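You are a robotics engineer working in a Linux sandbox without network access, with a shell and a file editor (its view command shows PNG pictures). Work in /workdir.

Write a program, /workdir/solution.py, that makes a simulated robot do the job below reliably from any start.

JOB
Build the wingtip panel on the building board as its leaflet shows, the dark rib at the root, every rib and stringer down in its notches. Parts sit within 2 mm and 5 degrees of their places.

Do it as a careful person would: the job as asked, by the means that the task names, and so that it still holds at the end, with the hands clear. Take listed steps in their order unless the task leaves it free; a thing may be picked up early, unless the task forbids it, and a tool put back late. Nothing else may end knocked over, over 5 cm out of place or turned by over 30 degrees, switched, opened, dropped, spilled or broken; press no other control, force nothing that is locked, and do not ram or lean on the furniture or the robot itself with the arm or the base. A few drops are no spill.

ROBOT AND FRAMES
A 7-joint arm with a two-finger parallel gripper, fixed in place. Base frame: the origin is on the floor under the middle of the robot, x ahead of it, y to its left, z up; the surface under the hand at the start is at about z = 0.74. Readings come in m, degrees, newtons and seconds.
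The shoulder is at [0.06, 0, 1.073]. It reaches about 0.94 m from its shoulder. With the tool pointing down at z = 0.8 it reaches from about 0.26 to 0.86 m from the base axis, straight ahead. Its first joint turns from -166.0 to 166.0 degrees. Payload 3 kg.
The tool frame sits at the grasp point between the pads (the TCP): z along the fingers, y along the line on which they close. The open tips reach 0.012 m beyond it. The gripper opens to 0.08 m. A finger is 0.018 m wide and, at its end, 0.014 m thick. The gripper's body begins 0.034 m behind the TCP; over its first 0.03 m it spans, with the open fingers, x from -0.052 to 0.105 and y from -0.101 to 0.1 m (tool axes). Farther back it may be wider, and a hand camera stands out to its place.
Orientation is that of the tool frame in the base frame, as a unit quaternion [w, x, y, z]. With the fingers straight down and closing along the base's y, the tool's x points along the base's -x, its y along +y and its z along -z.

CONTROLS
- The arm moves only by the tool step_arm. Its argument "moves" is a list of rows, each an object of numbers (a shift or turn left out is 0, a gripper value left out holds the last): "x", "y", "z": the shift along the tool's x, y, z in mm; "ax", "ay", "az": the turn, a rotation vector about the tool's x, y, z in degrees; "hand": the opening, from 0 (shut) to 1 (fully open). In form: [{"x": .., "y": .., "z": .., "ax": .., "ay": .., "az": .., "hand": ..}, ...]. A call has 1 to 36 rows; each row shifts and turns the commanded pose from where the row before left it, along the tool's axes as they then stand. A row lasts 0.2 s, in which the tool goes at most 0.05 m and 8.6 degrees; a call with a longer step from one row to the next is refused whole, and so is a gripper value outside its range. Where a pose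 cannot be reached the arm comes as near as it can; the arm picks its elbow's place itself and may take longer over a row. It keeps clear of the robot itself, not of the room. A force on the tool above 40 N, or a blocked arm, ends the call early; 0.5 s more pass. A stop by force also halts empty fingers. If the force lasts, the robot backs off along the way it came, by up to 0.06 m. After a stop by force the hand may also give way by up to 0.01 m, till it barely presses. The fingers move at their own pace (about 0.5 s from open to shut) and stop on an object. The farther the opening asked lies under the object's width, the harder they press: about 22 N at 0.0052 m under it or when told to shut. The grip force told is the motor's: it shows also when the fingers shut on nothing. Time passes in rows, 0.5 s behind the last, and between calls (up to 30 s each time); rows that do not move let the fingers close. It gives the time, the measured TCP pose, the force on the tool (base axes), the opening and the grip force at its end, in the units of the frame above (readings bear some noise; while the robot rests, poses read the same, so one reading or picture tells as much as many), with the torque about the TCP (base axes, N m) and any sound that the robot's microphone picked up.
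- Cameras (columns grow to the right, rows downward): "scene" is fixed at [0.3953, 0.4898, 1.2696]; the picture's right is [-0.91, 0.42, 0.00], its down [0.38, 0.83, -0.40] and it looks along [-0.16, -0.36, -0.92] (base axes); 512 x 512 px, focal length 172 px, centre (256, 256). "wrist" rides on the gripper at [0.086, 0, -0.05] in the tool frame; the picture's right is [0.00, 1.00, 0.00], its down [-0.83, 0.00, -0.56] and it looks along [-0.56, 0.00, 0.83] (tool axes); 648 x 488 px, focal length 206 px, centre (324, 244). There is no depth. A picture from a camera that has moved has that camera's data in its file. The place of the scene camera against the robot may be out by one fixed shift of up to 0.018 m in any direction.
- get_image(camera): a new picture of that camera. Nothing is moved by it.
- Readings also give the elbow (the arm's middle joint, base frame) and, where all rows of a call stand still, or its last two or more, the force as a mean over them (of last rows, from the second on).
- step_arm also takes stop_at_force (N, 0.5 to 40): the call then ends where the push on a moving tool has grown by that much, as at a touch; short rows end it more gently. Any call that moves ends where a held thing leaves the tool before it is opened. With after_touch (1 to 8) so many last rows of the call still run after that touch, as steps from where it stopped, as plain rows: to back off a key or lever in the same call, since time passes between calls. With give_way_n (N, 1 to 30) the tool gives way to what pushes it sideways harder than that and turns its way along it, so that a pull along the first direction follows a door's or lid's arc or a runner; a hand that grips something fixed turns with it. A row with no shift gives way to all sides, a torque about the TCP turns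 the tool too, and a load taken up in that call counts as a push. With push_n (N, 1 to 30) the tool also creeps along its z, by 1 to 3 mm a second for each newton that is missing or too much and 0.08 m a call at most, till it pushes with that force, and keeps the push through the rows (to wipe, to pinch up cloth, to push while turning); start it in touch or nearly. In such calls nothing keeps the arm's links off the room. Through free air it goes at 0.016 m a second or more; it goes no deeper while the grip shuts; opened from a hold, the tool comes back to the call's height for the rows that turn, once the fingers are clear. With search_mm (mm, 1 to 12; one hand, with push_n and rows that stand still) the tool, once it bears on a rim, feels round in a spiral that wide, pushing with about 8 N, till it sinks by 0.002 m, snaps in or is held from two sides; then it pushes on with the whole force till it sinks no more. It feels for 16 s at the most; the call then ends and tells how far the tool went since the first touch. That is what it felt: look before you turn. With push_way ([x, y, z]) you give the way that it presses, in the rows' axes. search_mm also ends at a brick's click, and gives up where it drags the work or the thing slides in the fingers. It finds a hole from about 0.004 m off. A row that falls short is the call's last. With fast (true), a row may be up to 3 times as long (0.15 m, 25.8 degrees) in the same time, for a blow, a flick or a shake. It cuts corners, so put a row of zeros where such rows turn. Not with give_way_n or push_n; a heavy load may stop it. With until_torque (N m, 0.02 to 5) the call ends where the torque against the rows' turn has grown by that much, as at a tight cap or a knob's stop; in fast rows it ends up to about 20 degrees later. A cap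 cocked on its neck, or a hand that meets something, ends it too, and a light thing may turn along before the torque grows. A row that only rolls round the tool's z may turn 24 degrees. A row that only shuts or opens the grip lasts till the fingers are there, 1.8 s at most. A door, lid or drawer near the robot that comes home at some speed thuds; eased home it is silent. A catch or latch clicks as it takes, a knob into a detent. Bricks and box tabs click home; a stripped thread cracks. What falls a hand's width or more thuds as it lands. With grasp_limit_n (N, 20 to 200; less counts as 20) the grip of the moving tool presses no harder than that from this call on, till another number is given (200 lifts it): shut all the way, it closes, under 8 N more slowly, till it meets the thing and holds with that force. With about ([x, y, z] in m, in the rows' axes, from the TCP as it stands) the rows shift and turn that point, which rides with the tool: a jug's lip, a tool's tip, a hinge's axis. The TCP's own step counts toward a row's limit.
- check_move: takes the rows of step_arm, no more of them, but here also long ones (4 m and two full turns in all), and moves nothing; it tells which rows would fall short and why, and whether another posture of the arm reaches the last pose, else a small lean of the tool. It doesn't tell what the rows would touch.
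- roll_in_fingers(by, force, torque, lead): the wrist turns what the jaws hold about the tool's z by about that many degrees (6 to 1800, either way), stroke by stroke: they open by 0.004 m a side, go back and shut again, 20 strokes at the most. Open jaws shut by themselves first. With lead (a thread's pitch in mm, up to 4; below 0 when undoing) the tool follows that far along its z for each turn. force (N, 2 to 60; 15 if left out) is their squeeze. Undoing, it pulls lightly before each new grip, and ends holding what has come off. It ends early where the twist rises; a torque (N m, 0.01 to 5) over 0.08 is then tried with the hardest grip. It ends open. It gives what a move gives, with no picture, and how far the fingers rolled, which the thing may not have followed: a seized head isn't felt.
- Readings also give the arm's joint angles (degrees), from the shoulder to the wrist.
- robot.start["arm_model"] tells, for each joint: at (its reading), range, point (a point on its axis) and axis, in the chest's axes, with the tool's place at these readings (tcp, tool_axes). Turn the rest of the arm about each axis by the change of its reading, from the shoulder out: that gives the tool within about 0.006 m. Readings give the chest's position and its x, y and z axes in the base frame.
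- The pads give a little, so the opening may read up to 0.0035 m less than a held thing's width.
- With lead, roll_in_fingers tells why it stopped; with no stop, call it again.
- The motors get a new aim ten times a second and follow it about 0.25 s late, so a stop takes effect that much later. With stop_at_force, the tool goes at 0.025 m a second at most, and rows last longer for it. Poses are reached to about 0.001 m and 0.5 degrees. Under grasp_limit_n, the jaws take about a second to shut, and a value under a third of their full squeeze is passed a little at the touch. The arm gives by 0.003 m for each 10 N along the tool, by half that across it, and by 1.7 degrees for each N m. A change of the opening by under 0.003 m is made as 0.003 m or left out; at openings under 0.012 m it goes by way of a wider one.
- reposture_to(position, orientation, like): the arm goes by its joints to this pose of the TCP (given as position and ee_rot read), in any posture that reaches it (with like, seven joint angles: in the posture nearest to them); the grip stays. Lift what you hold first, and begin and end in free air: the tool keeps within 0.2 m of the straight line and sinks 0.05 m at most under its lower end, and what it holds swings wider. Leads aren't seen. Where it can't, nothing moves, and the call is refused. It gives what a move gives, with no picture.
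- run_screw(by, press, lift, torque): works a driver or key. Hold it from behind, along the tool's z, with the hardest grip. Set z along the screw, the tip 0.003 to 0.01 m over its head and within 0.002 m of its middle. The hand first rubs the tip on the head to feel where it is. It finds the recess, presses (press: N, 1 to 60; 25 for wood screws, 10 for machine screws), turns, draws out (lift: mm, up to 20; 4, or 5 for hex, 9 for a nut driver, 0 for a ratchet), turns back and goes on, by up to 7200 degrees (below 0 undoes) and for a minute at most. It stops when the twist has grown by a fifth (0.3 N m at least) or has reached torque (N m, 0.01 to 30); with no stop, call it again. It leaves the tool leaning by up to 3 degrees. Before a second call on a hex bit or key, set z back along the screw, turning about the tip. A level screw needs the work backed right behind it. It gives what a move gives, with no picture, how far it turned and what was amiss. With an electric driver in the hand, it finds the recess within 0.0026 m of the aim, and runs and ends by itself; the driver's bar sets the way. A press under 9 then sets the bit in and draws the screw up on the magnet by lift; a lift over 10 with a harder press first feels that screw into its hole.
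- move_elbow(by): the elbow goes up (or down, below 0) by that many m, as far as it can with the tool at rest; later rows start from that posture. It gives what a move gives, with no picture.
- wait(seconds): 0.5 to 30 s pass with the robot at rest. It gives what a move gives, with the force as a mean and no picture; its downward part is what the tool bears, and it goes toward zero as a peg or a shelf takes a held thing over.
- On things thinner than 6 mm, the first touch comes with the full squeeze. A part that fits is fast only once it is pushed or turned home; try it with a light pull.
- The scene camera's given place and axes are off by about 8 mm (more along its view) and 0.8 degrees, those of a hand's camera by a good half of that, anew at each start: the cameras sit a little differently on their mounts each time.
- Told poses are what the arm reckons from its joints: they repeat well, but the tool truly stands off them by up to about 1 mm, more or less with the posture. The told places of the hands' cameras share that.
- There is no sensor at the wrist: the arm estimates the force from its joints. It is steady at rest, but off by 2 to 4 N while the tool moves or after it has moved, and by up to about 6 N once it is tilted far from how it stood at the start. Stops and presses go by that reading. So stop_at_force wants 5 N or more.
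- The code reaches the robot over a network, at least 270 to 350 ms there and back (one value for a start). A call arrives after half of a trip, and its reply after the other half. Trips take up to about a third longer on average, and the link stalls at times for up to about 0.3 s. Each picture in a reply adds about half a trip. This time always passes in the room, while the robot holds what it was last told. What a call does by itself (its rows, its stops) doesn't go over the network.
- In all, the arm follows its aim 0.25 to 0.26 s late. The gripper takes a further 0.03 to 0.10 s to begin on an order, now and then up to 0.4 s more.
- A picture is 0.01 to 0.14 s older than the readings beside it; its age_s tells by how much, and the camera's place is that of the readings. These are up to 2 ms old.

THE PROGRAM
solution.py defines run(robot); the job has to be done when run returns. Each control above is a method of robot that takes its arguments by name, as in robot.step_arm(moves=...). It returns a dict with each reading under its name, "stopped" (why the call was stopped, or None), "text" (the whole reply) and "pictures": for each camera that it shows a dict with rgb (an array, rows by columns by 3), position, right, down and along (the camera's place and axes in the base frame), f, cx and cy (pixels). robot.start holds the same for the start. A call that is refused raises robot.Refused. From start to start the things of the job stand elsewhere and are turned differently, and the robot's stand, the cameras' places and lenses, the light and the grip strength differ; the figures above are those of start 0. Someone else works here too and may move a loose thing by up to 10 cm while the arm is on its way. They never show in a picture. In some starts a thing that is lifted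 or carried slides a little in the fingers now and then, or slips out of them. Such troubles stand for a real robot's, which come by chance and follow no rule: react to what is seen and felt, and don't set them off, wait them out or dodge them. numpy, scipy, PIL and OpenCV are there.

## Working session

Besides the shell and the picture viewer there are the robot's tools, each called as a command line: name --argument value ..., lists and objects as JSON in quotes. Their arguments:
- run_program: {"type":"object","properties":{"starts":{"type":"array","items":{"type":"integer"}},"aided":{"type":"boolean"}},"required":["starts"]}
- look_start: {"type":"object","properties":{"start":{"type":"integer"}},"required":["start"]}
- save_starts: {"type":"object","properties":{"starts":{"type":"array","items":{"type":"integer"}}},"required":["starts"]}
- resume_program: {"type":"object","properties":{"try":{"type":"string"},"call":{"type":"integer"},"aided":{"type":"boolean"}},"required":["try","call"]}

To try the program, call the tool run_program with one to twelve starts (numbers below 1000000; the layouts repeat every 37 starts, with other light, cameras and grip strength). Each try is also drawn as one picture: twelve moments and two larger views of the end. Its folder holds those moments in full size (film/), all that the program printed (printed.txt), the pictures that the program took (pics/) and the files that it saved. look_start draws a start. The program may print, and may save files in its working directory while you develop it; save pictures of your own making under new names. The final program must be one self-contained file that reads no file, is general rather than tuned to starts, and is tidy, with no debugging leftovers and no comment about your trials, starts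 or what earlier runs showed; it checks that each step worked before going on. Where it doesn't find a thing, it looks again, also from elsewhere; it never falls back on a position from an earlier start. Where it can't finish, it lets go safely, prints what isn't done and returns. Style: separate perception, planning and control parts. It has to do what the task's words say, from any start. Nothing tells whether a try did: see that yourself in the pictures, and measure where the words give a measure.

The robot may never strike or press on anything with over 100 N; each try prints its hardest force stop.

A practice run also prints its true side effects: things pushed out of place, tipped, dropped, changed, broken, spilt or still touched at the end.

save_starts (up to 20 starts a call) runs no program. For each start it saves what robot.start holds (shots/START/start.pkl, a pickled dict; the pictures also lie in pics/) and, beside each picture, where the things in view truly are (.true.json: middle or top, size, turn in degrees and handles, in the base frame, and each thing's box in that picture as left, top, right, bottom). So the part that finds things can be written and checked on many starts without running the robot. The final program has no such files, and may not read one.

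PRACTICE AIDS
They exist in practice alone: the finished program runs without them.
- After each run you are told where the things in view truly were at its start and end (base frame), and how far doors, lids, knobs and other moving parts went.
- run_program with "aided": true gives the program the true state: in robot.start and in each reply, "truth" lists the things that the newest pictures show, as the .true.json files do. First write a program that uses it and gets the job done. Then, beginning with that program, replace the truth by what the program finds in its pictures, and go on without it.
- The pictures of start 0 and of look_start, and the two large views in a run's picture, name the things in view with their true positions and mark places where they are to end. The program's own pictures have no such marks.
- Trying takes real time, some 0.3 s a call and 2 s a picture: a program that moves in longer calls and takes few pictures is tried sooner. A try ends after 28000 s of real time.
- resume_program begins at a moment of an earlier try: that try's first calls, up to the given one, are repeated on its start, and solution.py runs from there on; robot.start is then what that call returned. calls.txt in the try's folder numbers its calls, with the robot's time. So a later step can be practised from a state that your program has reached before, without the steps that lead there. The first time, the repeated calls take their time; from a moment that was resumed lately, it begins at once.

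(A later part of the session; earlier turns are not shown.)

run_program --starts '[0,1,2,3,4,5,6,7,8,9,10,11]' --aided true

```text
start 0: the program crashed; ended at 3 s after 2 calls; force stops 0; side effects: none; picture: runs/011_start0/film.png
truly, at the start (base frame, m): building board middle [0.396, 0.425, 0.752], turned -51.0 degrees; leading edge strip middle [0.718, 0.159, 0.749], turned 43.0 degrees; trailing edge strip middle [0.601, 0.248, 0.759], turned 45.0 degrees; slotted spar middle [0.748, 0.125, 0.751], turned -130.0 degrees; dark root rib middle [0.174, 0.65, 0.763], turned -68.0 degrees; wing rib middle [0.149, 0.713, 0.763], turned -68.0 degrees; wing rib middle [0.136, 0.744, 0.763], turned -68.0 degrees; wing rib middle [0.162, 0.681, 0.763], turned -68.0 degrees; wing rib middle [0.187, 0.619, 0.763], turned -68.0 degrees; wing rib middle [0.2, 0.587, 0.763], turned -68.0 degrees; square stringer middle [0.629, 0.219, 0.757], turned 45.0 degrees; square stringer middle [0.653, 0.196, 0.757], turned 45.0 degrees; strip rest middle [0.622, 0.226, 0.751], turned 45.0 degrees
truly, at the end (base frame, m): building board middle [0.396, 0.425, 0.752], turned -51.0 degrees; leading edge strip middle [0.718, 0.159, 0.749], turned 43.0 degrees; trailing edge strip middle [0.601, 0.248, 0.759], turned 45.0 degrees; slotted spar middle [0.748, 0.125, 0.751], turned -130.0 degrees; dark root rib middle [0.174, 0.65, 0.763], turned -68.0 degrees; wing rib middle [0.149, 0.713, 0.763], turned -68.0 degrees; wing rib middle [0.136, 0.744, 0.763], turned -68.0 degrees; wing rib middle [0.162, 0.681, 0.763], turned -68.0 degrees; wing rib middle [0.187, 0.619, 0.763], turned -68.0 degrees; wing rib middle [0.2, 0.587, 0.763], turned -68.0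 degrees; square stringer middle [0.629, 0.219, 0.757], turned 45.0 degrees; square stringer middle [0.653, 0.196, 0.757], turned 45.0 degrees; strip rest middle [0.622, 0.226, 0.751], turned 45.0 degrees
Traceback (most recent call last):
  File "solution.py", line 759, in run
    look('over0',overview(b0))
    ~~~~^^^^^^^^^^^^^^^^^^^^^^
  File "solution.py", line 754, in look
    print(tag,r,to_step(inv(T)@arm.tool),arm.joints,round(P.spin(T)+P.spin_middle),round(P.slack(T)),round(P.clearance([T])),to_step(inv(mount)@inv(arm.tool)@View(rep['pictures']['wrist']).told))
                                                                                                     ~~~~~^^^^^^^^^^^^^^^^^^
OverflowError: cannot convert float infinity to integer

start 1: the program crashed; ended at 4 s after 2 calls; force stops 0; side effects: none; picture: runs/011_start1/film.png
truly, at the start (base frame, m): building board middle [0.363, 0.396, 0.752], turned -39.0 degrees; leading edge strip middle [0.536, 0.181, 0.763], turned 56.0 degrees; trailing edge strip middle [0.573, 0.156, 0.759], turned 56.0 degrees; slotted spar middle [0.743, 0.109, 0.751], turned -138.0 degrees; dark root rib middle [0.124, 0.639, 0.763], turned -76.0 degrees; wing rib middle [0.108, 0.705, 0.763], turned -76.0 degrees; wing rib middle [0.1, 0.738, 0.763], turned -76.0 degrees; wing rib middle [0.116, 0.672, 0.763], turned -76.0 degrees; wing rib middle [0.132, 0.606, 0.763], turned -76.0 degrees; wing rib middle [0.14, 0.573, 0.763], turned -76.0 degrees; square stringer middle [0.607, 0.134, 0.757], turned 56.0 degrees; square stringer middle [0.634, 0.116, 0.757], turned 56.0 degrees; leaflet middle [0.553, 0.594, 0.873], turned -45.0 degrees; rib holder middle [0.12, 0.655, 0.747], turned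 -76.0 degrees
truly, at the end (base frame, m): building board middle [0.363, 0.396, 0.752], turned -39.0 degrees; leading edge strip middle [0.536, 0.181, 0.763], turned 56.0 degrees; trailing edge strip middle [0.573, 0.156, 0.759], turned 56.0 degrees; slotted spar middle [0.743, 0.109, 0.751], turned -138.0 degrees; dark root rib middle [0.124, 0.639, 0.763], turned -76.0 degrees; wing rib middle [0.108, 0.705, 0.763], turned -76.0 degrees; wing rib middle [0.1, 0.738, 0.763], turned -76.0 degrees; wing rib middle [0.116, 0.672, 0.763], turned -76.0 degrees; wing rib middle [0.132, 0.606, 0.763], turned -76.0 degrees; wing rib middle [0.14, 0.573, 0.763], turned -76.0 degrees; square stringer middle [0.607, 0.134, 0.757], turned 56.0 degrees; square stringer middle [0.634, 0.116, 0.757], turned 56.0 degrees
Traceback (most recent call last):
  File "solution.py", line 759, in run
    look('over0',overview(b0))
    ~~~~^^^^^^^^^^^^^^^^^^^^^^
  File "solution.py", line 754, in look
    print(tag,r,to_step(inv(T)@arm.tool),arm.joints,round(P.spin(T)+P.spin_middle),round(P.slack(T)),round(P.clearance([T])),to_step(inv(mount)@inv(arm.tool)@View(rep['pictures']['wrist']).told))
                                                                                                     ~~~~~^^^^^^^^^^^^^^^^^^
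OverflowError: cannot convert float infinity to integer

start 2: the program crashed; ended at 5 s after 2 calls; force stops 0; side effects: none; picture: runs/011_start2/film.png
truly, at the start (base frame, m): building board middle [0.468, 0.435, 0.752], turned -47.0 degrees; leading edge strip middle [0.585, 0.227, 0.763], turned 46.0 degrees; trailing edge strip middle [0.649, 0.217, 0.759], turned 41.0 degrees; slotted spar middle [0.744, 0.089, 0.759], turned 23.0 degrees; dark root rib middle [0.252, 0.709, 0.763], turned -13.0 degrees; wing rib middle [0.186, 0.724, 0.763], turned -13.0 degrees; wing rib middle [0.153, 0.732, 0.763], turned -13.0 degrees; wing rib middle [0.219, 0.717, 0.763], turned -13.0 degrees; wing rib middle [0.285, 0.701, 0.763], turned -13.0 degrees; wing rib middle [0.318, 0.693, 0.763], turned -13.0 degrees; square stringer middle [0.676, 0.187, 0.757], turned 41.0 degrees; square stringer middle [0.698, 0.162, 0.757], turned 41.0 degrees; rib holder middle [0.236, 0.713, 0.747], turned -13.0 degrees
truly, at the end (base frame, m): building board middle [0.468, 0.435, 0.752], turned -47.0 degrees; leading edge strip middle [0.585, 0.227, 0.763], turned 46.0 degrees; trailing edge strip middle [0.649, 0.217, 0.759], turned 41.0 degrees; slotted spar middle [0.744, 0.089, 0.759], turned 23.0 degrees; dark root rib middle [0.252, 0.709, 0.763], turned -13.0 degrees; wing rib middle [0.186, 0.724, 0.763], turned -13.0 degrees; wing rib middle [0.153, 0.732, 0.763], turned -13.0 degrees; wing rib middle [0.219, 0.717, 0.763], turned -13.0 degrees; wing rib middle [0.285, 0.701, 0.763], turned -13.0 degrees; wing rib middle [0.318, 0.693, 0.763], turned -13.0 degrees; square stringer middle [0.676, 0.187, 0.757], turned 41.0 degrees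; square stringer middle [0.698, 0.162, 0.757], turned 41.0 degrees
Traceback (most recent call last):
  File "solution.py", line 759, in run
    look('over0',overview(b0))
    ~~~~^^^^^^^^^^^^^^^^^^^^^^
  File "solution.py", line 754, in look
    print(tag,r,to_step(inv(T)@arm.tool),arm.joints,round(P.spin(T)+P.spin_middle),round(P.slack(T)),round(P.clearance([T])),to_step(inv(mount)@inv(arm.tool)@View(rep['pictures']['wrist']).told))
                                                                                                     ~~~~~^^^^^^^^^^^^^^^^^^
OverflowError: cannot convert float infinity to integer

start 3: the program crashed; ended at 4 s after 2 calls; force stops 0; side effects: none; picture: runs/011_start3/film.png
truly, at the start (base frame, m): building board middle [0.433, 0.484, 0.752], turned -44.0 degrees; leading edge strip middle [0.612, 0.272, 0.763], turned 67.0 degrees; trailing edge strip middle [0.654, 0.254, 0.759], turned 67.0 degrees; slotted spar middle [0.753, 0.213, 0.765], turned 67.0 degrees; dark root rib middle [0.256, 0.743, 0.763], turned -35.0 degrees; wing rib middle [0.2, 0.781, 0.763], turned -35.0 degrees; wing rib middle [0.172, 0.801, 0.763], turned -35.0 degrees; wing rib middle [0.228, 0.762, 0.763], turned -35.0 degrees; wing rib middle [0.284, 0.724, 0.763], turned -35.0 degrees; wing rib middle [0.312, 0.704, 0.763], turned -35.0 degrees; square stringer middle [0.691, 0.239, 0.757], turned 67.0 degrees; square stringer middle [0.721, 0.226, 0.757], turned 67.0 degrees; rib holder middle [0.242, 0.753, 0.747], turned -35.0 degrees
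truly, at the end (base frame, m): building board middle [0.433, 0.484, 0.752], turned -44.0 degrees; leading edge strip middle [0.612, 0.272, 0.763], turned 67.0 degrees; trailing edge strip middle [0.654, 0.254, 0.759], turned 67.0 degrees; slotted spar middle [0.753, 0.213, 0.765], turned 67.0 degrees; dark root rib middle [0.256, 0.743, 0.763], turned -35.0 degrees; wing rib middle [0.2, 0.781, 0.763], turned -35.0 degrees; wing rib middle [0.172, 0.801, 0.763], turned -35.0 degrees; wing rib middle [0.228, 0.762, 0.763], turned -35.0 degrees; wing rib middle [0.284, 0.724, 0.763], turned -35.0 degrees; wing rib middle [0.312, 0.704, 0.763], turned -35.0 degrees; square stringer middle [0.691, 0.239, 0.757], turned 67.0 degrees; square stringer middle [0.721, 0.226, 0.757], turned 67.0 degrees
Traceback (most recent call last):
  File "solution.py", line 759, in run
    look('over0',overview(b0))
    ~~~~^^^^^^^^^^^^^^^^^^^^^^
  File "solution.py", line 754, in look
    print(tag,r,to_step(inv(T)@arm.tool),arm.joints,round(P.spin(T)+P.spin_middle),round(P.slack(T)),round(P.clearance([T])),to_step(inv(mount)@inv(arm.tool)@View(rep['pictures']['wrist']).told))
                                                                                                     ~~~~~^^^^^^^^^^^^^^^^^^
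OverflowError: cannot convert float infinity to integer

start 4: the program crashed; ended at 3 s after 2 calls; force stops 0; side effects: none; picture: runs/011_start4/film.png
truly, at the start (base frame, m): building board middle [0.437, 0.407, 0.752], turned 139.0 degrees; leading edge strip middle [0.616, 0.235, 0.763], turned 55.0 degrees; trailing edge strip middle [0.653, 0.21, 0.759], turned 55.0 degrees; slotted spar middle [0.777, 0.105, 0.751], turned -137.0 degrees; dark root rib middle [0.182, 0.635, 0.763], turned -70.0 degrees; wing rib middle [0.159, 0.699, 0.763], turned -70.0 degrees; wing rib middle [0.148, 0.731, 0.763], turned -70.0 degrees; wing rib middle [0.17, 0.667, 0.763], turned -70.0 degrees; wing rib middle [0.193, 0.603, 0.763], turned -70.0 degrees; wing rib middle [0.205, 0.571, 0.763], turned -70.0 degrees; square stringer middle [0.686, 0.187, 0.757], turned 55.0 degrees; square stringer middle [0.713, 0.168, 0.757], turned 55.0 degrees; strip rest middle [0.678, 0.192, 0.751], turned 55.0 degrees
truly, at the end (base frame, m): building board middle [0.437, 0.407, 0.752], turned 139.0 degrees; leading edge strip middle [0.616, 0.235, 0.763], turned 55.0 degrees; trailing edge strip middle [0.653, 0.21, 0.759], turned 55.0 degrees; slotted spar middle [0.777, 0.105, 0.751], turned -137.0 degrees; dark root rib middle [0.182, 0.635, 0.763], turned -70.0 degrees; wing rib middle [0.159, 0.699, 0.763], turned -70.0 degrees; wing rib middle [0.148, 0.731, 0.763], turned -70.0 degrees; wing rib middle [0.17, 0.667, 0.763], turned -70.0 degrees; wing rib middle [0.193, 0.603, 0.763], turned -70.0 degrees; wing rib middle [0.205, 0.571, 0.763], turned -70.0 degrees; square stringer middle [0.686, 0.187, 0.757], turned 55.0 degrees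; square stringer middle [0.713, 0.168, 0.757], turned 55.0 degrees
Traceback (most recent call last):
  File "solution.py", line 759, in run
    look('over0',overview(b0))
    ~~~~^^^^^^^^^^^^^^^^^^^^^^
  File "solution.py", line 754, in look
    print(tag,r,to_step(inv(T)@arm.tool),arm.joints,round(P.spin(T)+P.spin_middle),round(P.slack(T)),round(P.clearance([T])),to_step(inv(mount)@inv(arm.tool)@View(rep['pictures']['wrist']).told))
                                                                                                     ~~~~~^^^^^^^^^^^^^^^^^^
OverflowError: cannot convert float infinity to integer

start 5: the program crashed; ended at 3 s after 2 calls; force stops 0; side effects: none; picture: runs/011_start5/film.png
truly, at the start (base frame, m): building board middle [0.405, 0.504, 0.752], turned -41.0 degrees; leading edge strip middle [0.546, 0.292, 0.763], turned 42.0 degrees; trailing edge strip middle [0.576, 0.259, 0.759], turned 42.0 degrees; slotted spar middle [0.649, 0.179, 0.765], turned 42.0 degrees; dark root rib middle [0.131, 0.693, 0.763], turned -60.0 degrees; wing rib middle [0.097, 0.751, 0.763], turned -60.0 degrees; wing rib middle [0.08, 0.781, 0.763], turned -60.0 degrees; wing rib middle [0.114, 0.722, 0.763], turned -60.0 degrees; wing rib middle [0.148, 0.663, 0.763], turned -60.0 degrees; wing rib middle [0.165, 0.634, 0.763], turned -60.0 degrees; square stringer middle [0.603, 0.229, 0.757], turned 42.0 degrees; square stringer middle [0.626, 0.205, 0.757], turned 42.0 degrees; strip rest middle [0.597, 0.237, 0.751], turned 42.0 degrees
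truly, at the end (base frame, m): building board middle [0.405, 0.504, 0.752], turned -41.0 degrees; leading edge strip middle [0.546, 0.292, 0.763], turned 42.0 degrees; trailing edge strip middle [0.576, 0.259, 0.759], turned 42.0 degrees; slotted spar middle [0.649, 0.179, 0.765], turned 42.0 degrees; dark root rib middle [0.131, 0.693, 0.763], turned -60.0 degrees; wing rib middle [0.097, 0.751, 0.763], turned -60.0 degrees; wing rib middle [0.08, 0.781, 0.763], turned -60.0 degrees; wing rib middle [0.114, 0.722, 0.763], turned -60.0 degrees; wing rib middle [0.148, 0.663, 0.763], turned -60.0 degrees; wing rib middle [0.165, 0.634, 0.763], turned -60.0 degrees; square stringer middle [0.603, 0.229, 0.757], turned 42.0 degrees; square stringer middle [0.626, 0.205, 0.757], turned 42.0 degrees; strip rest middle [0.597, 0.237, 0.751], turned 42.0 degrees
Traceback (most recent call last):
  File "solution.py", line 759, in run
    look('over0',overview(b0))
    ~~~~^^^^^^^^^^^^^^^^^^^^^^
  File "solution.py", line 754, in look
    print(tag,r,to_step(inv(T)@arm.tool),arm.joints,round(P.spin(T)+P.spin_middle),round(P.slack(T)),round(P.clearance([T])),to_step(inv(mount)@inv(arm.tool)@View(rep['pictures']['wrist']).told))
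                                                                                                     ~~~~~^^^^^^^^^^^^^^^^^^
OverflowError: cannot convert float infinity to integer

start 6: the program crashed; ended at 3 s after 2 calls; force stops 0; side effects: none; picture: runs/011_start6/film.png
truly, at the start (base frame, m): building board middle [0.386, 0.509, 0.752], turned -49.0 degrees; leading edge strip middle [0.549, 0.291, 0.763], turned 36.0 degrees; trailing edge strip middle [0.575, 0.254, 0.759], turned 36.0 degrees; slotted spar middle [0.639, 0.167, 0.765], turned 36.0 degrees; dark root rib middle [0.106, 0.709, 0.763], turned -37.0 degrees; wing rib middle [0.052, 0.75, 0.763], turned -37.0 degrees; wing rib middle [0.024, 0.77, 0.763], turned -37.0 degrees; wing rib middle [0.079, 0.729, 0.763], turned -37.0 degrees; wing rib middle [0.133, 0.689, 0.763], turned -37.0 degrees; wing rib middle [0.16, 0.668, 0.763], turned -37.0 degrees; square stringer middle [0.599, 0.222, 0.757], turned 36.0 degrees; square stringer middle [0.618, 0.195, 0.757], turned 36.0 degrees; leaflet middle [0.538, 0.697, 0.873], turned -44.0 degrees; strip rest middle [0.593, 0.23, 0.751], turned 36.0 degrees
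truly, at the end (base frame, m): building board middle [0.386, 0.509, 0.752], turned -49.0 degrees; leading edge strip middle [0.549, 0.291, 0.763], turned 36.0 degrees; trailing edge strip middle [0.575, 0.254, 0.759], turned 36.0 degrees; slotted spar middle [0.639, 0.167, 0.765], turned 36.0 degrees; dark root rib middle [0.106, 0.709, 0.763], turned -37.0 degrees; wing rib middle [0.052, 0.75, 0.763], turned -37.0 degrees; wing rib middle [0.024, 0.77, 0.763], turned -37.0 degrees; wing rib middle [0.079, 0.729, 0.763], turned -37.0 degrees; wing rib middle [0.133, 0.689, 0.763], turned -37.0 degrees; wing rib middle [0.16, 0.668, 0.763], turned -37.0 degrees; square stringer middle [0.599, 0.222, 0.757], turned 36.0 degrees; square stringer middle [0.618, 0.195, 0.757], turned 36.0 degrees
Traceback (most recent call last):
  File "solution.py", line 759, in run
    look('over0',overview(b0))
    ~~~~^^^^^^^^^^^^^^^^^^^^^^
  File "solution.py", line 754, in look
    print(tag,r,to_step(inv(T)@arm.tool),arm.joints,round(P.spin(T)+P.spin_middle),round(P.slack(T)),round(P.clearance([T])),to_step(inv(mount)@inv(arm.tool)@View(rep['pictures']['wrist']).told))
                                                                                                     ~~~~~^^^^^^^^^^^^^^^^^^
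OverflowError: cannot convert float infinity to integer

start 7: the program crashed; ended at 3 s after 2 calls; force stops 0; side effects: none; picture: runs/011_start7/film.png
truly, at the start (base frame, m): building board middle [0.428, 0.543, 0.752], turned -46.0 degrees; leading edge strip middle [0.677, 0.408, 0.763], turned 48.0 degrees; trailing edge strip middle [0.711, 0.378, 0.759], turned 48.0 degrees; slotted spar middle [0.791, 0.306, 0.765], turned 48.0 degrees; dark root rib middle [0.155, 0.744, 0.763], turned -36.0 degrees; wing rib middle [0.1, 0.784, 0.763], turned -36.0 degrees; wing rib middle [0.072, 0.804, 0.763], turned -36.0 degrees; wing rib middle [0.127, 0.764, 0.763], turned -36.0 degrees; wing rib middle [0.182, 0.724, 0.763], turned -36.0 degrees; wing rib middle [0.21, 0.704, 0.763], turned -36.0 degrees; square stringer middle [0.74, 0.351, 0.757], turned 48.0 degrees; square stringer middle [0.765, 0.329, 0.757], turned 48.0 degrees
truly, at the end (base frame, m): building board middle [0.428, 0.543, 0.752], turned -46.0 degrees; leading edge strip middle [0.677, 0.408, 0.763], turned 48.0 degrees; trailing edge strip middle [0.711, 0.378, 0.759], turned 48.0 degrees; slotted spar middle [0.791, 0.306, 0.765], turned 48.0 degrees; dark root rib middle [0.155, 0.744, 0.763], turned -36.0 degrees; wing rib middle [0.1, 0.784, 0.763], turned -36.0 degrees; wing rib middle [0.072, 0.804, 0.763], turned -36.0 degrees; wing rib middle [0.127, 0.764, 0.763], turned -36.0 degrees; wing rib middle [0.182, 0.724, 0.763], turned -36.0 degrees; wing rib middle [0.21, 0.704, 0.763], turned -36.0 degrees; square stringer middle [0.74, 0.351, 0.757], turned 48.0 degrees; square stringer middle [0.765, 0.329, 0.757], turned 48.0 degrees
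Traceback (most recent call last):
  File "solution.py", line 759, in run
    look('over0',overview(b0))
    ~~~~^^^^^^^^^^^^^^^^^^^^^^
  File "solution.py", line 754, in look
    print(tag,r,to_step(inv(T)@arm.tool),arm.joints,round(P.spin(T)+P.spin_middle),round(P.slack(T)),round(P.clearance([T])),to_step(inv(mount)@inv(arm.tool)@View(rep['pictures']['wrist']).told))
                                                                                                     ~~~~~^^^^^^^^^^^^^^^^^^
OverflowError: cannot convert float infinity to integer

start 8: the program crashed; ended at 4 s after 2 calls; force stops 0; side effects: none; picture: runs/011_start8/film.png
truly, at the start (base frame, m): building board middle [0.302, 0.465, 0.752], turned -46.0 degrees; leading edge strip middle [0.463, 0.315, 0.763], turned 45.0 degrees; trailing edge strip middle [0.495, 0.283, 0.759], turned 45.0 degrees; slotted spar middle [0.645, 0.225, 0.751], turned 47.0 degrees; dark root rib middle [0.036, 0.685, 0.763], turned -66.0 degrees; wing rib middle [0.008, 0.747, 0.763], turned -66.0 degrees; wing rib middle [-0.005, 0.779, 0.763], turned -66.0 degrees; wing rib middle [0.022, 0.716, 0.763], turned -66.0 degrees; wing rib middle [0.049, 0.654, 0.763], turned -66.0 degrees; wing rib middle [0.063, 0.623, 0.763], turned -66.0 degrees; square stringer middle [0.523, 0.255, 0.757], turned 45.0 degrees; square stringer middle [0.547, 0.231, 0.757], turned 45.0 degrees; leaflet middle [0.421, 0.679, 0.873], turned -49.0 degrees
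truly, at the end (base frame, m): building board middle [0.302, 0.465, 0.752], turned -46.0 degrees; leading edge strip middle [0.463, 0.315, 0.763], turned 45.0 degrees; trailing edge strip middle [0.495, 0.283, 0.759], turned 45.0 degrees; slotted spar middle [0.645, 0.225, 0.751], turned 47.0 degrees; dark root rib middle [0.036, 0.685, 0.763], turned -66.0 degrees; wing rib middle [0.008, 0.747, 0.763], turned -66.0 degrees; wing rib middle [-0.005, 0.779, 0.763], turned -66.0 degrees; wing rib middle [0.022, 0.716, 0.763], turned -66.0 degrees; wing rib middle [0.049, 0.654, 0.763], turned -66.0 degrees; wing rib middle [0.063, 0.623, 0.763], turned -66.0 degrees; square stringer middle [0.523, 0.255, 0.757], turned 45.0 degrees; square stringer middle [0.547, 0.231, 0.757], turned 45.0 degrees
Traceback (most recent call last):
  File "solution.py", line 759, in run
    look('over0',overview(b0))
    ~~~~^^^^^^^^^^^^^^^^^^^^^^
  File "solution.py", line 754, in look
    print(tag,r,to_step(inv(T)@arm.tool),arm.joints,round(P.spin(T)+P.spin_middle),round(P.slack(T)),round(P.clearance([T])),to_step(inv(mount)@inv(arm.tool)@View(rep['pictures']['wrist']).told))
                                                                                                     ~~~~~^^^^^^^^^^^^^^^^^^
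OverflowError: cannot convert float infinity to integer

start 9: the program crashed; ended at 3 s after 2 calls; force stops 0; side effects: none; picture: runs/011_start9/film.png
truly, at the start (base frame, m): building board middle [0.562, 0.127, 0.752], turned -95.0 degrees; leading edge strip middle [0.558, -0.111, 0.763], turned 0.0 degrees; trailing edge strip middle [0.558, -0.156, 0.759], turned 0.0 degrees; slotted spar middle [0.579, -0.319, 0.751], turned -176.0 degrees; dark root rib middle [0.547, 0.474, 0.763], turned -78.0 degrees; wing rib middle [0.532, 0.541, 0.763], turned -78.0 degrees; wing rib middle [0.525, 0.574, 0.763], turned -78.0 degrees; wing rib middle [0.54, 0.507, 0.763], turned -78.0 degrees; wing rib middle [0.554, 0.441, 0.763], turned -78.0 degrees; wing rib middle [0.561, 0.408, 0.763], turned -78.0 degrees; square stringer middle [0.558, -0.196, 0.757], turned 0.0 degrees; square stringer middle [0.558, -0.229, 0.757], turned 0.0 degrees; leaflet middle [0.8, 0.13, 0.873], turned -89.0 degrees; rib holder middle [0.543, 0.491, 0.747], turned -78.0 degrees; strip rest middle [0.558, -0.186, 0.751], turned 0.0 degrees
truly, at the end (base frame, m): building board middle [0.562, 0.127, 0.752], turned -95.0 degrees; leading edge strip middle [0.558, -0.111, 0.763], turned 0.0 degrees; trailing edge strip middle [0.558, -0.156, 0.759], turned 0.0 degrees; slotted spar middle [0.579, -0.319, 0.751], turned -176.0 degrees; dark root rib middle [0.547, 0.474, 0.763], turned -78.0 degrees; wing rib middle [0.532, 0.541, 0.763], turned -78.0 degrees; wing rib middle [0.525, 0.574, 0.763], turned -78.0 degrees; wing rib middle [0.54, 0.507, 0.763], turned -78.0 degrees; wing rib middle [0.554, 0.441, 0.763], turned -78.0 degrees; wing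 rib middle [0.561, 0.408, 0.763], turned -78.0 degrees; square stringer middle [0.558, -0.196, 0.757], turned 0.0 degrees; square stringer middle [0.558, -0.229, 0.757], turned 0.0 degrees
Traceback (most recent call last):
  File "solution.py", line 759, in run
    look('over0',overview(b0))
    ~~~~^^^^^^^^^^^^^^^^^^^^^^
  File "solution.py", line 754, in look
    print(tag,r,to_step(inv(T)@arm.tool),arm.joints,round(P.spin(T)+P.spin_middle),round(P.slack(T)),round(P.clearance([T])),to_step(inv(mount)@inv(arm.tool)@View(rep['pictures']['wrist']).told))
                                                                                                     ~~~~~^^^^^^^^^^^^^^^^^^
OverflowError: cannot convert float infinity to integer

start 10: the program crashed; ended at 3 s after 2 calls; force stops 0; side effects: none; picture: runs/011_start10/film.png
truly, at the start (base frame, m): building board middle [0.461, 0.454, 0.752], turned -44.0 degrees; leading edge strip middle [0.686, 0.27, 0.763], turned 49.0 degrees; trailing edge strip middle [0.72, 0.241, 0.759], turned 49.0 degrees; slotted spar middle [0.802, 0.17, 0.765], turned 49.0 degrees; dark root rib middle [0.237, 0.699, 0.763], turned -31.0 degrees; wing rib middle [0.179, 0.735, 0.763], turned -31.0 degrees; wing rib middle [0.15, 0.752, 0.763], turned -31.0 degrees; wing rib middle [0.208, 0.717, 0.763], turned -31.0 degrees; wing rib middle [0.266, 0.682, 0.763], turned -31.0 degrees; wing rib middle [0.295, 0.664, 0.763], turned -31.0 degrees; square stringer middle [0.751, 0.214, 0.757], turned 49.0 degrees; square stringer middle [0.776, 0.193, 0.757], turned 49.0 degrees; leaflet middle [0.63, 0.645, 0.873], turned -40.0 degrees; strip rest middle [0.743, 0.221, 0.751], turned 49.0 degrees
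truly, at the end (base frame, m): building board middle [0.461, 0.454, 0.752], turned -44.0 degrees; leading edge strip middle [0.686, 0.27, 0.763], turned 49.0 degrees; trailing edge strip middle [0.72, 0.241, 0.759], turned 49.0 degrees; slotted spar middle [0.802, 0.17, 0.765], turned 49.0 degrees; dark root rib middle [0.237, 0.699, 0.763], turned -31.0 degrees; wing rib middle [0.179, 0.735, 0.763], turned -31.0 degrees; wing rib middle [0.15, 0.752, 0.763], turned -31.0 degrees; wing rib middle [0.208, 0.717, 0.763], turned -31.0 degrees; wing rib middle [0.266, 0.682, 0.763], turned -31.0 degrees; wing rib middle [0.295, 0.664, 0.763], turned -31.0 degrees; square stringer middle [0.751, 0.214, 0.757], turned 49.0 degrees; square stringer middle [0.776, 0.193, 0.757], turned 49.0 degrees
Traceback (most recent call last):
  File "solution.py", line 759, in run
    look('over0',overview(b0))
    ~~~~^^^^^^^^^^^^^^^^^^^^^^
  File "solution.py", line 754, in look
    print(tag,r,to_step(inv(T)@arm.tool),arm.joints,round(P.spin(T)+P.spin_middle),round(P.slack(T)),round(P.clearance([T])),to_step(inv(mount)@inv(arm.tool)@View(rep['pictures']['wrist']).told))
                                                                                                     ~~~~~^^^^^^^^^^^^^^^^^^
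OverflowError: cannot convert float infinity to integer

start 11: the program crashed; ended at 3 s after 2 calls; force stops 0; side effects: none; picture: runs/011_start11/film.png
truly, at the start (base frame, m): building board middle [0.539, 0.515, 0.752], turned -47.0 degrees; leading edge strip middle [0.734, 0.328, 0.763], turned 36.0 degrees; trailing edge strip middle [0.761, 0.291, 0.759], turned 36.0 degrees; slotted spar middle [0.824, 0.204, 0.765], turned 36.0 degrees; dark root rib middle [0.304, 0.716, 0.763], turned -54.0 degrees; wing rib middle [0.264, 0.771, 0.763], turned -54.0 degrees; wing rib middle [0.244, 0.798, 0.763], turned -54.0 degrees; wing rib middle [0.284, 0.743, 0.763], turned -54.0 degrees; wing rib middle [0.324, 0.688, 0.763], turned -54.0 degrees; wing rib middle [0.344, 0.661, 0.763], turned -54.0 degrees; square stringer middle [0.784, 0.259, 0.757], turned 36.0 degrees; square stringer middle [0.804, 0.232, 0.757], turned 36.0 degrees
truly, at the end (base frame, m): building board middle [0.539, 0.515, 0.752], turned -47.0 degrees; leading edge strip middle [0.734, 0.328, 0.763], turned 36.0 degrees; trailing edge strip middle [0.761, 0.291, 0.759], turned 36.0 degrees; slotted spar middle [0.824, 0.204, 0.765], turned 36.0 degrees; dark root rib middle [0.304, 0.716, 0.763], turned -54.0 degrees; wing rib middle [0.264, 0.771, 0.763], turned -54.0 degrees; wing rib middle [0.244, 0.798, 0.763], turned -54.0 degrees; wing rib middle [0.284, 0.743, 0.763], turned -54.0 degrees; wing rib middle [0.324, 0.688, 0.763], turned -54.0 degrees; wing rib middle [0.344, 0.661, 0.763], turned -54.0 degrees; square stringer middle [0.784, 0.259, 0.757], turned 36.0 degrees; square stringer middle [0.804, 0.232, 0.757], turned 36.0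 degrees
Traceback (most recent call last):
  File "solution.py", line 759, in run
    look('over0',overview(b0))
    ~~~~^^^^^^^^^^^^^^^^^^^^^^
  File "solution.py", line 754, in look
    print(tag,r,to_step(inv(T)@arm.tool),arm.joints,round(P.spin(T)+P.spin_middle),round(P.slack(T)),round(P.clearance([T])),to_step(inv(mount)@inv(arm.tool)@View(rep['pictures']['wrist']).told))
                                                                                                     ~~~~~^^^^^^^^^^^^^^^^^^
OverflowError: cannot convert float infinity to integer
```

```bash
cd /workdir; ls runs | tail -12; cat runs/*_start0/printed.txt runs/*_start9/printed.txt | cut -c1-220
```

```text
011_start0
011_start1
011_start10
011_start11
011_start2
011_start3
011_start4
011_start5
011_start6
011_start7
011_start8
011_start9
Traceback (most recent call last):
  File "solution.py", line 759, in run
    look('over0',overview(b0))
    ~~~~^^^^^^^^^^^^^^^^^^^^^^
  File "solution.py", line 754, in look
    print(tag,r,to_step(inv(T)@arm.tool),arm.joints,round(P.spin(T)+P.spin_middle),round(P.slack(T)),round(P.clearance([T])),to_step(inv(mount)@inv(arm.tool)@View(rep['pictures']['wrist']).told))
                                                                                                     ~~~~~^^^^^^^^^^^^^^^^^^
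OverflowError: cannot convert float infinity to integer
Traceback (most recent call last):
  File "solution.py", line 759, in run
    look('over0',overview(b0))
    ~~~~^^^^^^^^^^^^^^^^^^^^^^
  File "solution.py", line 754, in look
    print(tag,r,to_step(inv(T)@arm.tool),arm.joints,round(P.spin(T)+P.spin_middle),round(P.slack(T)),round(P.clearance([T])),to_step(inv(mount)@inv(arm.tool)@View(rep['pictures']['wrist']).told))
                                                                                                     ~~~~~^^^^^^^^^^^^^^^^^^
OverflowError: cannot convert float infinity to integer
```

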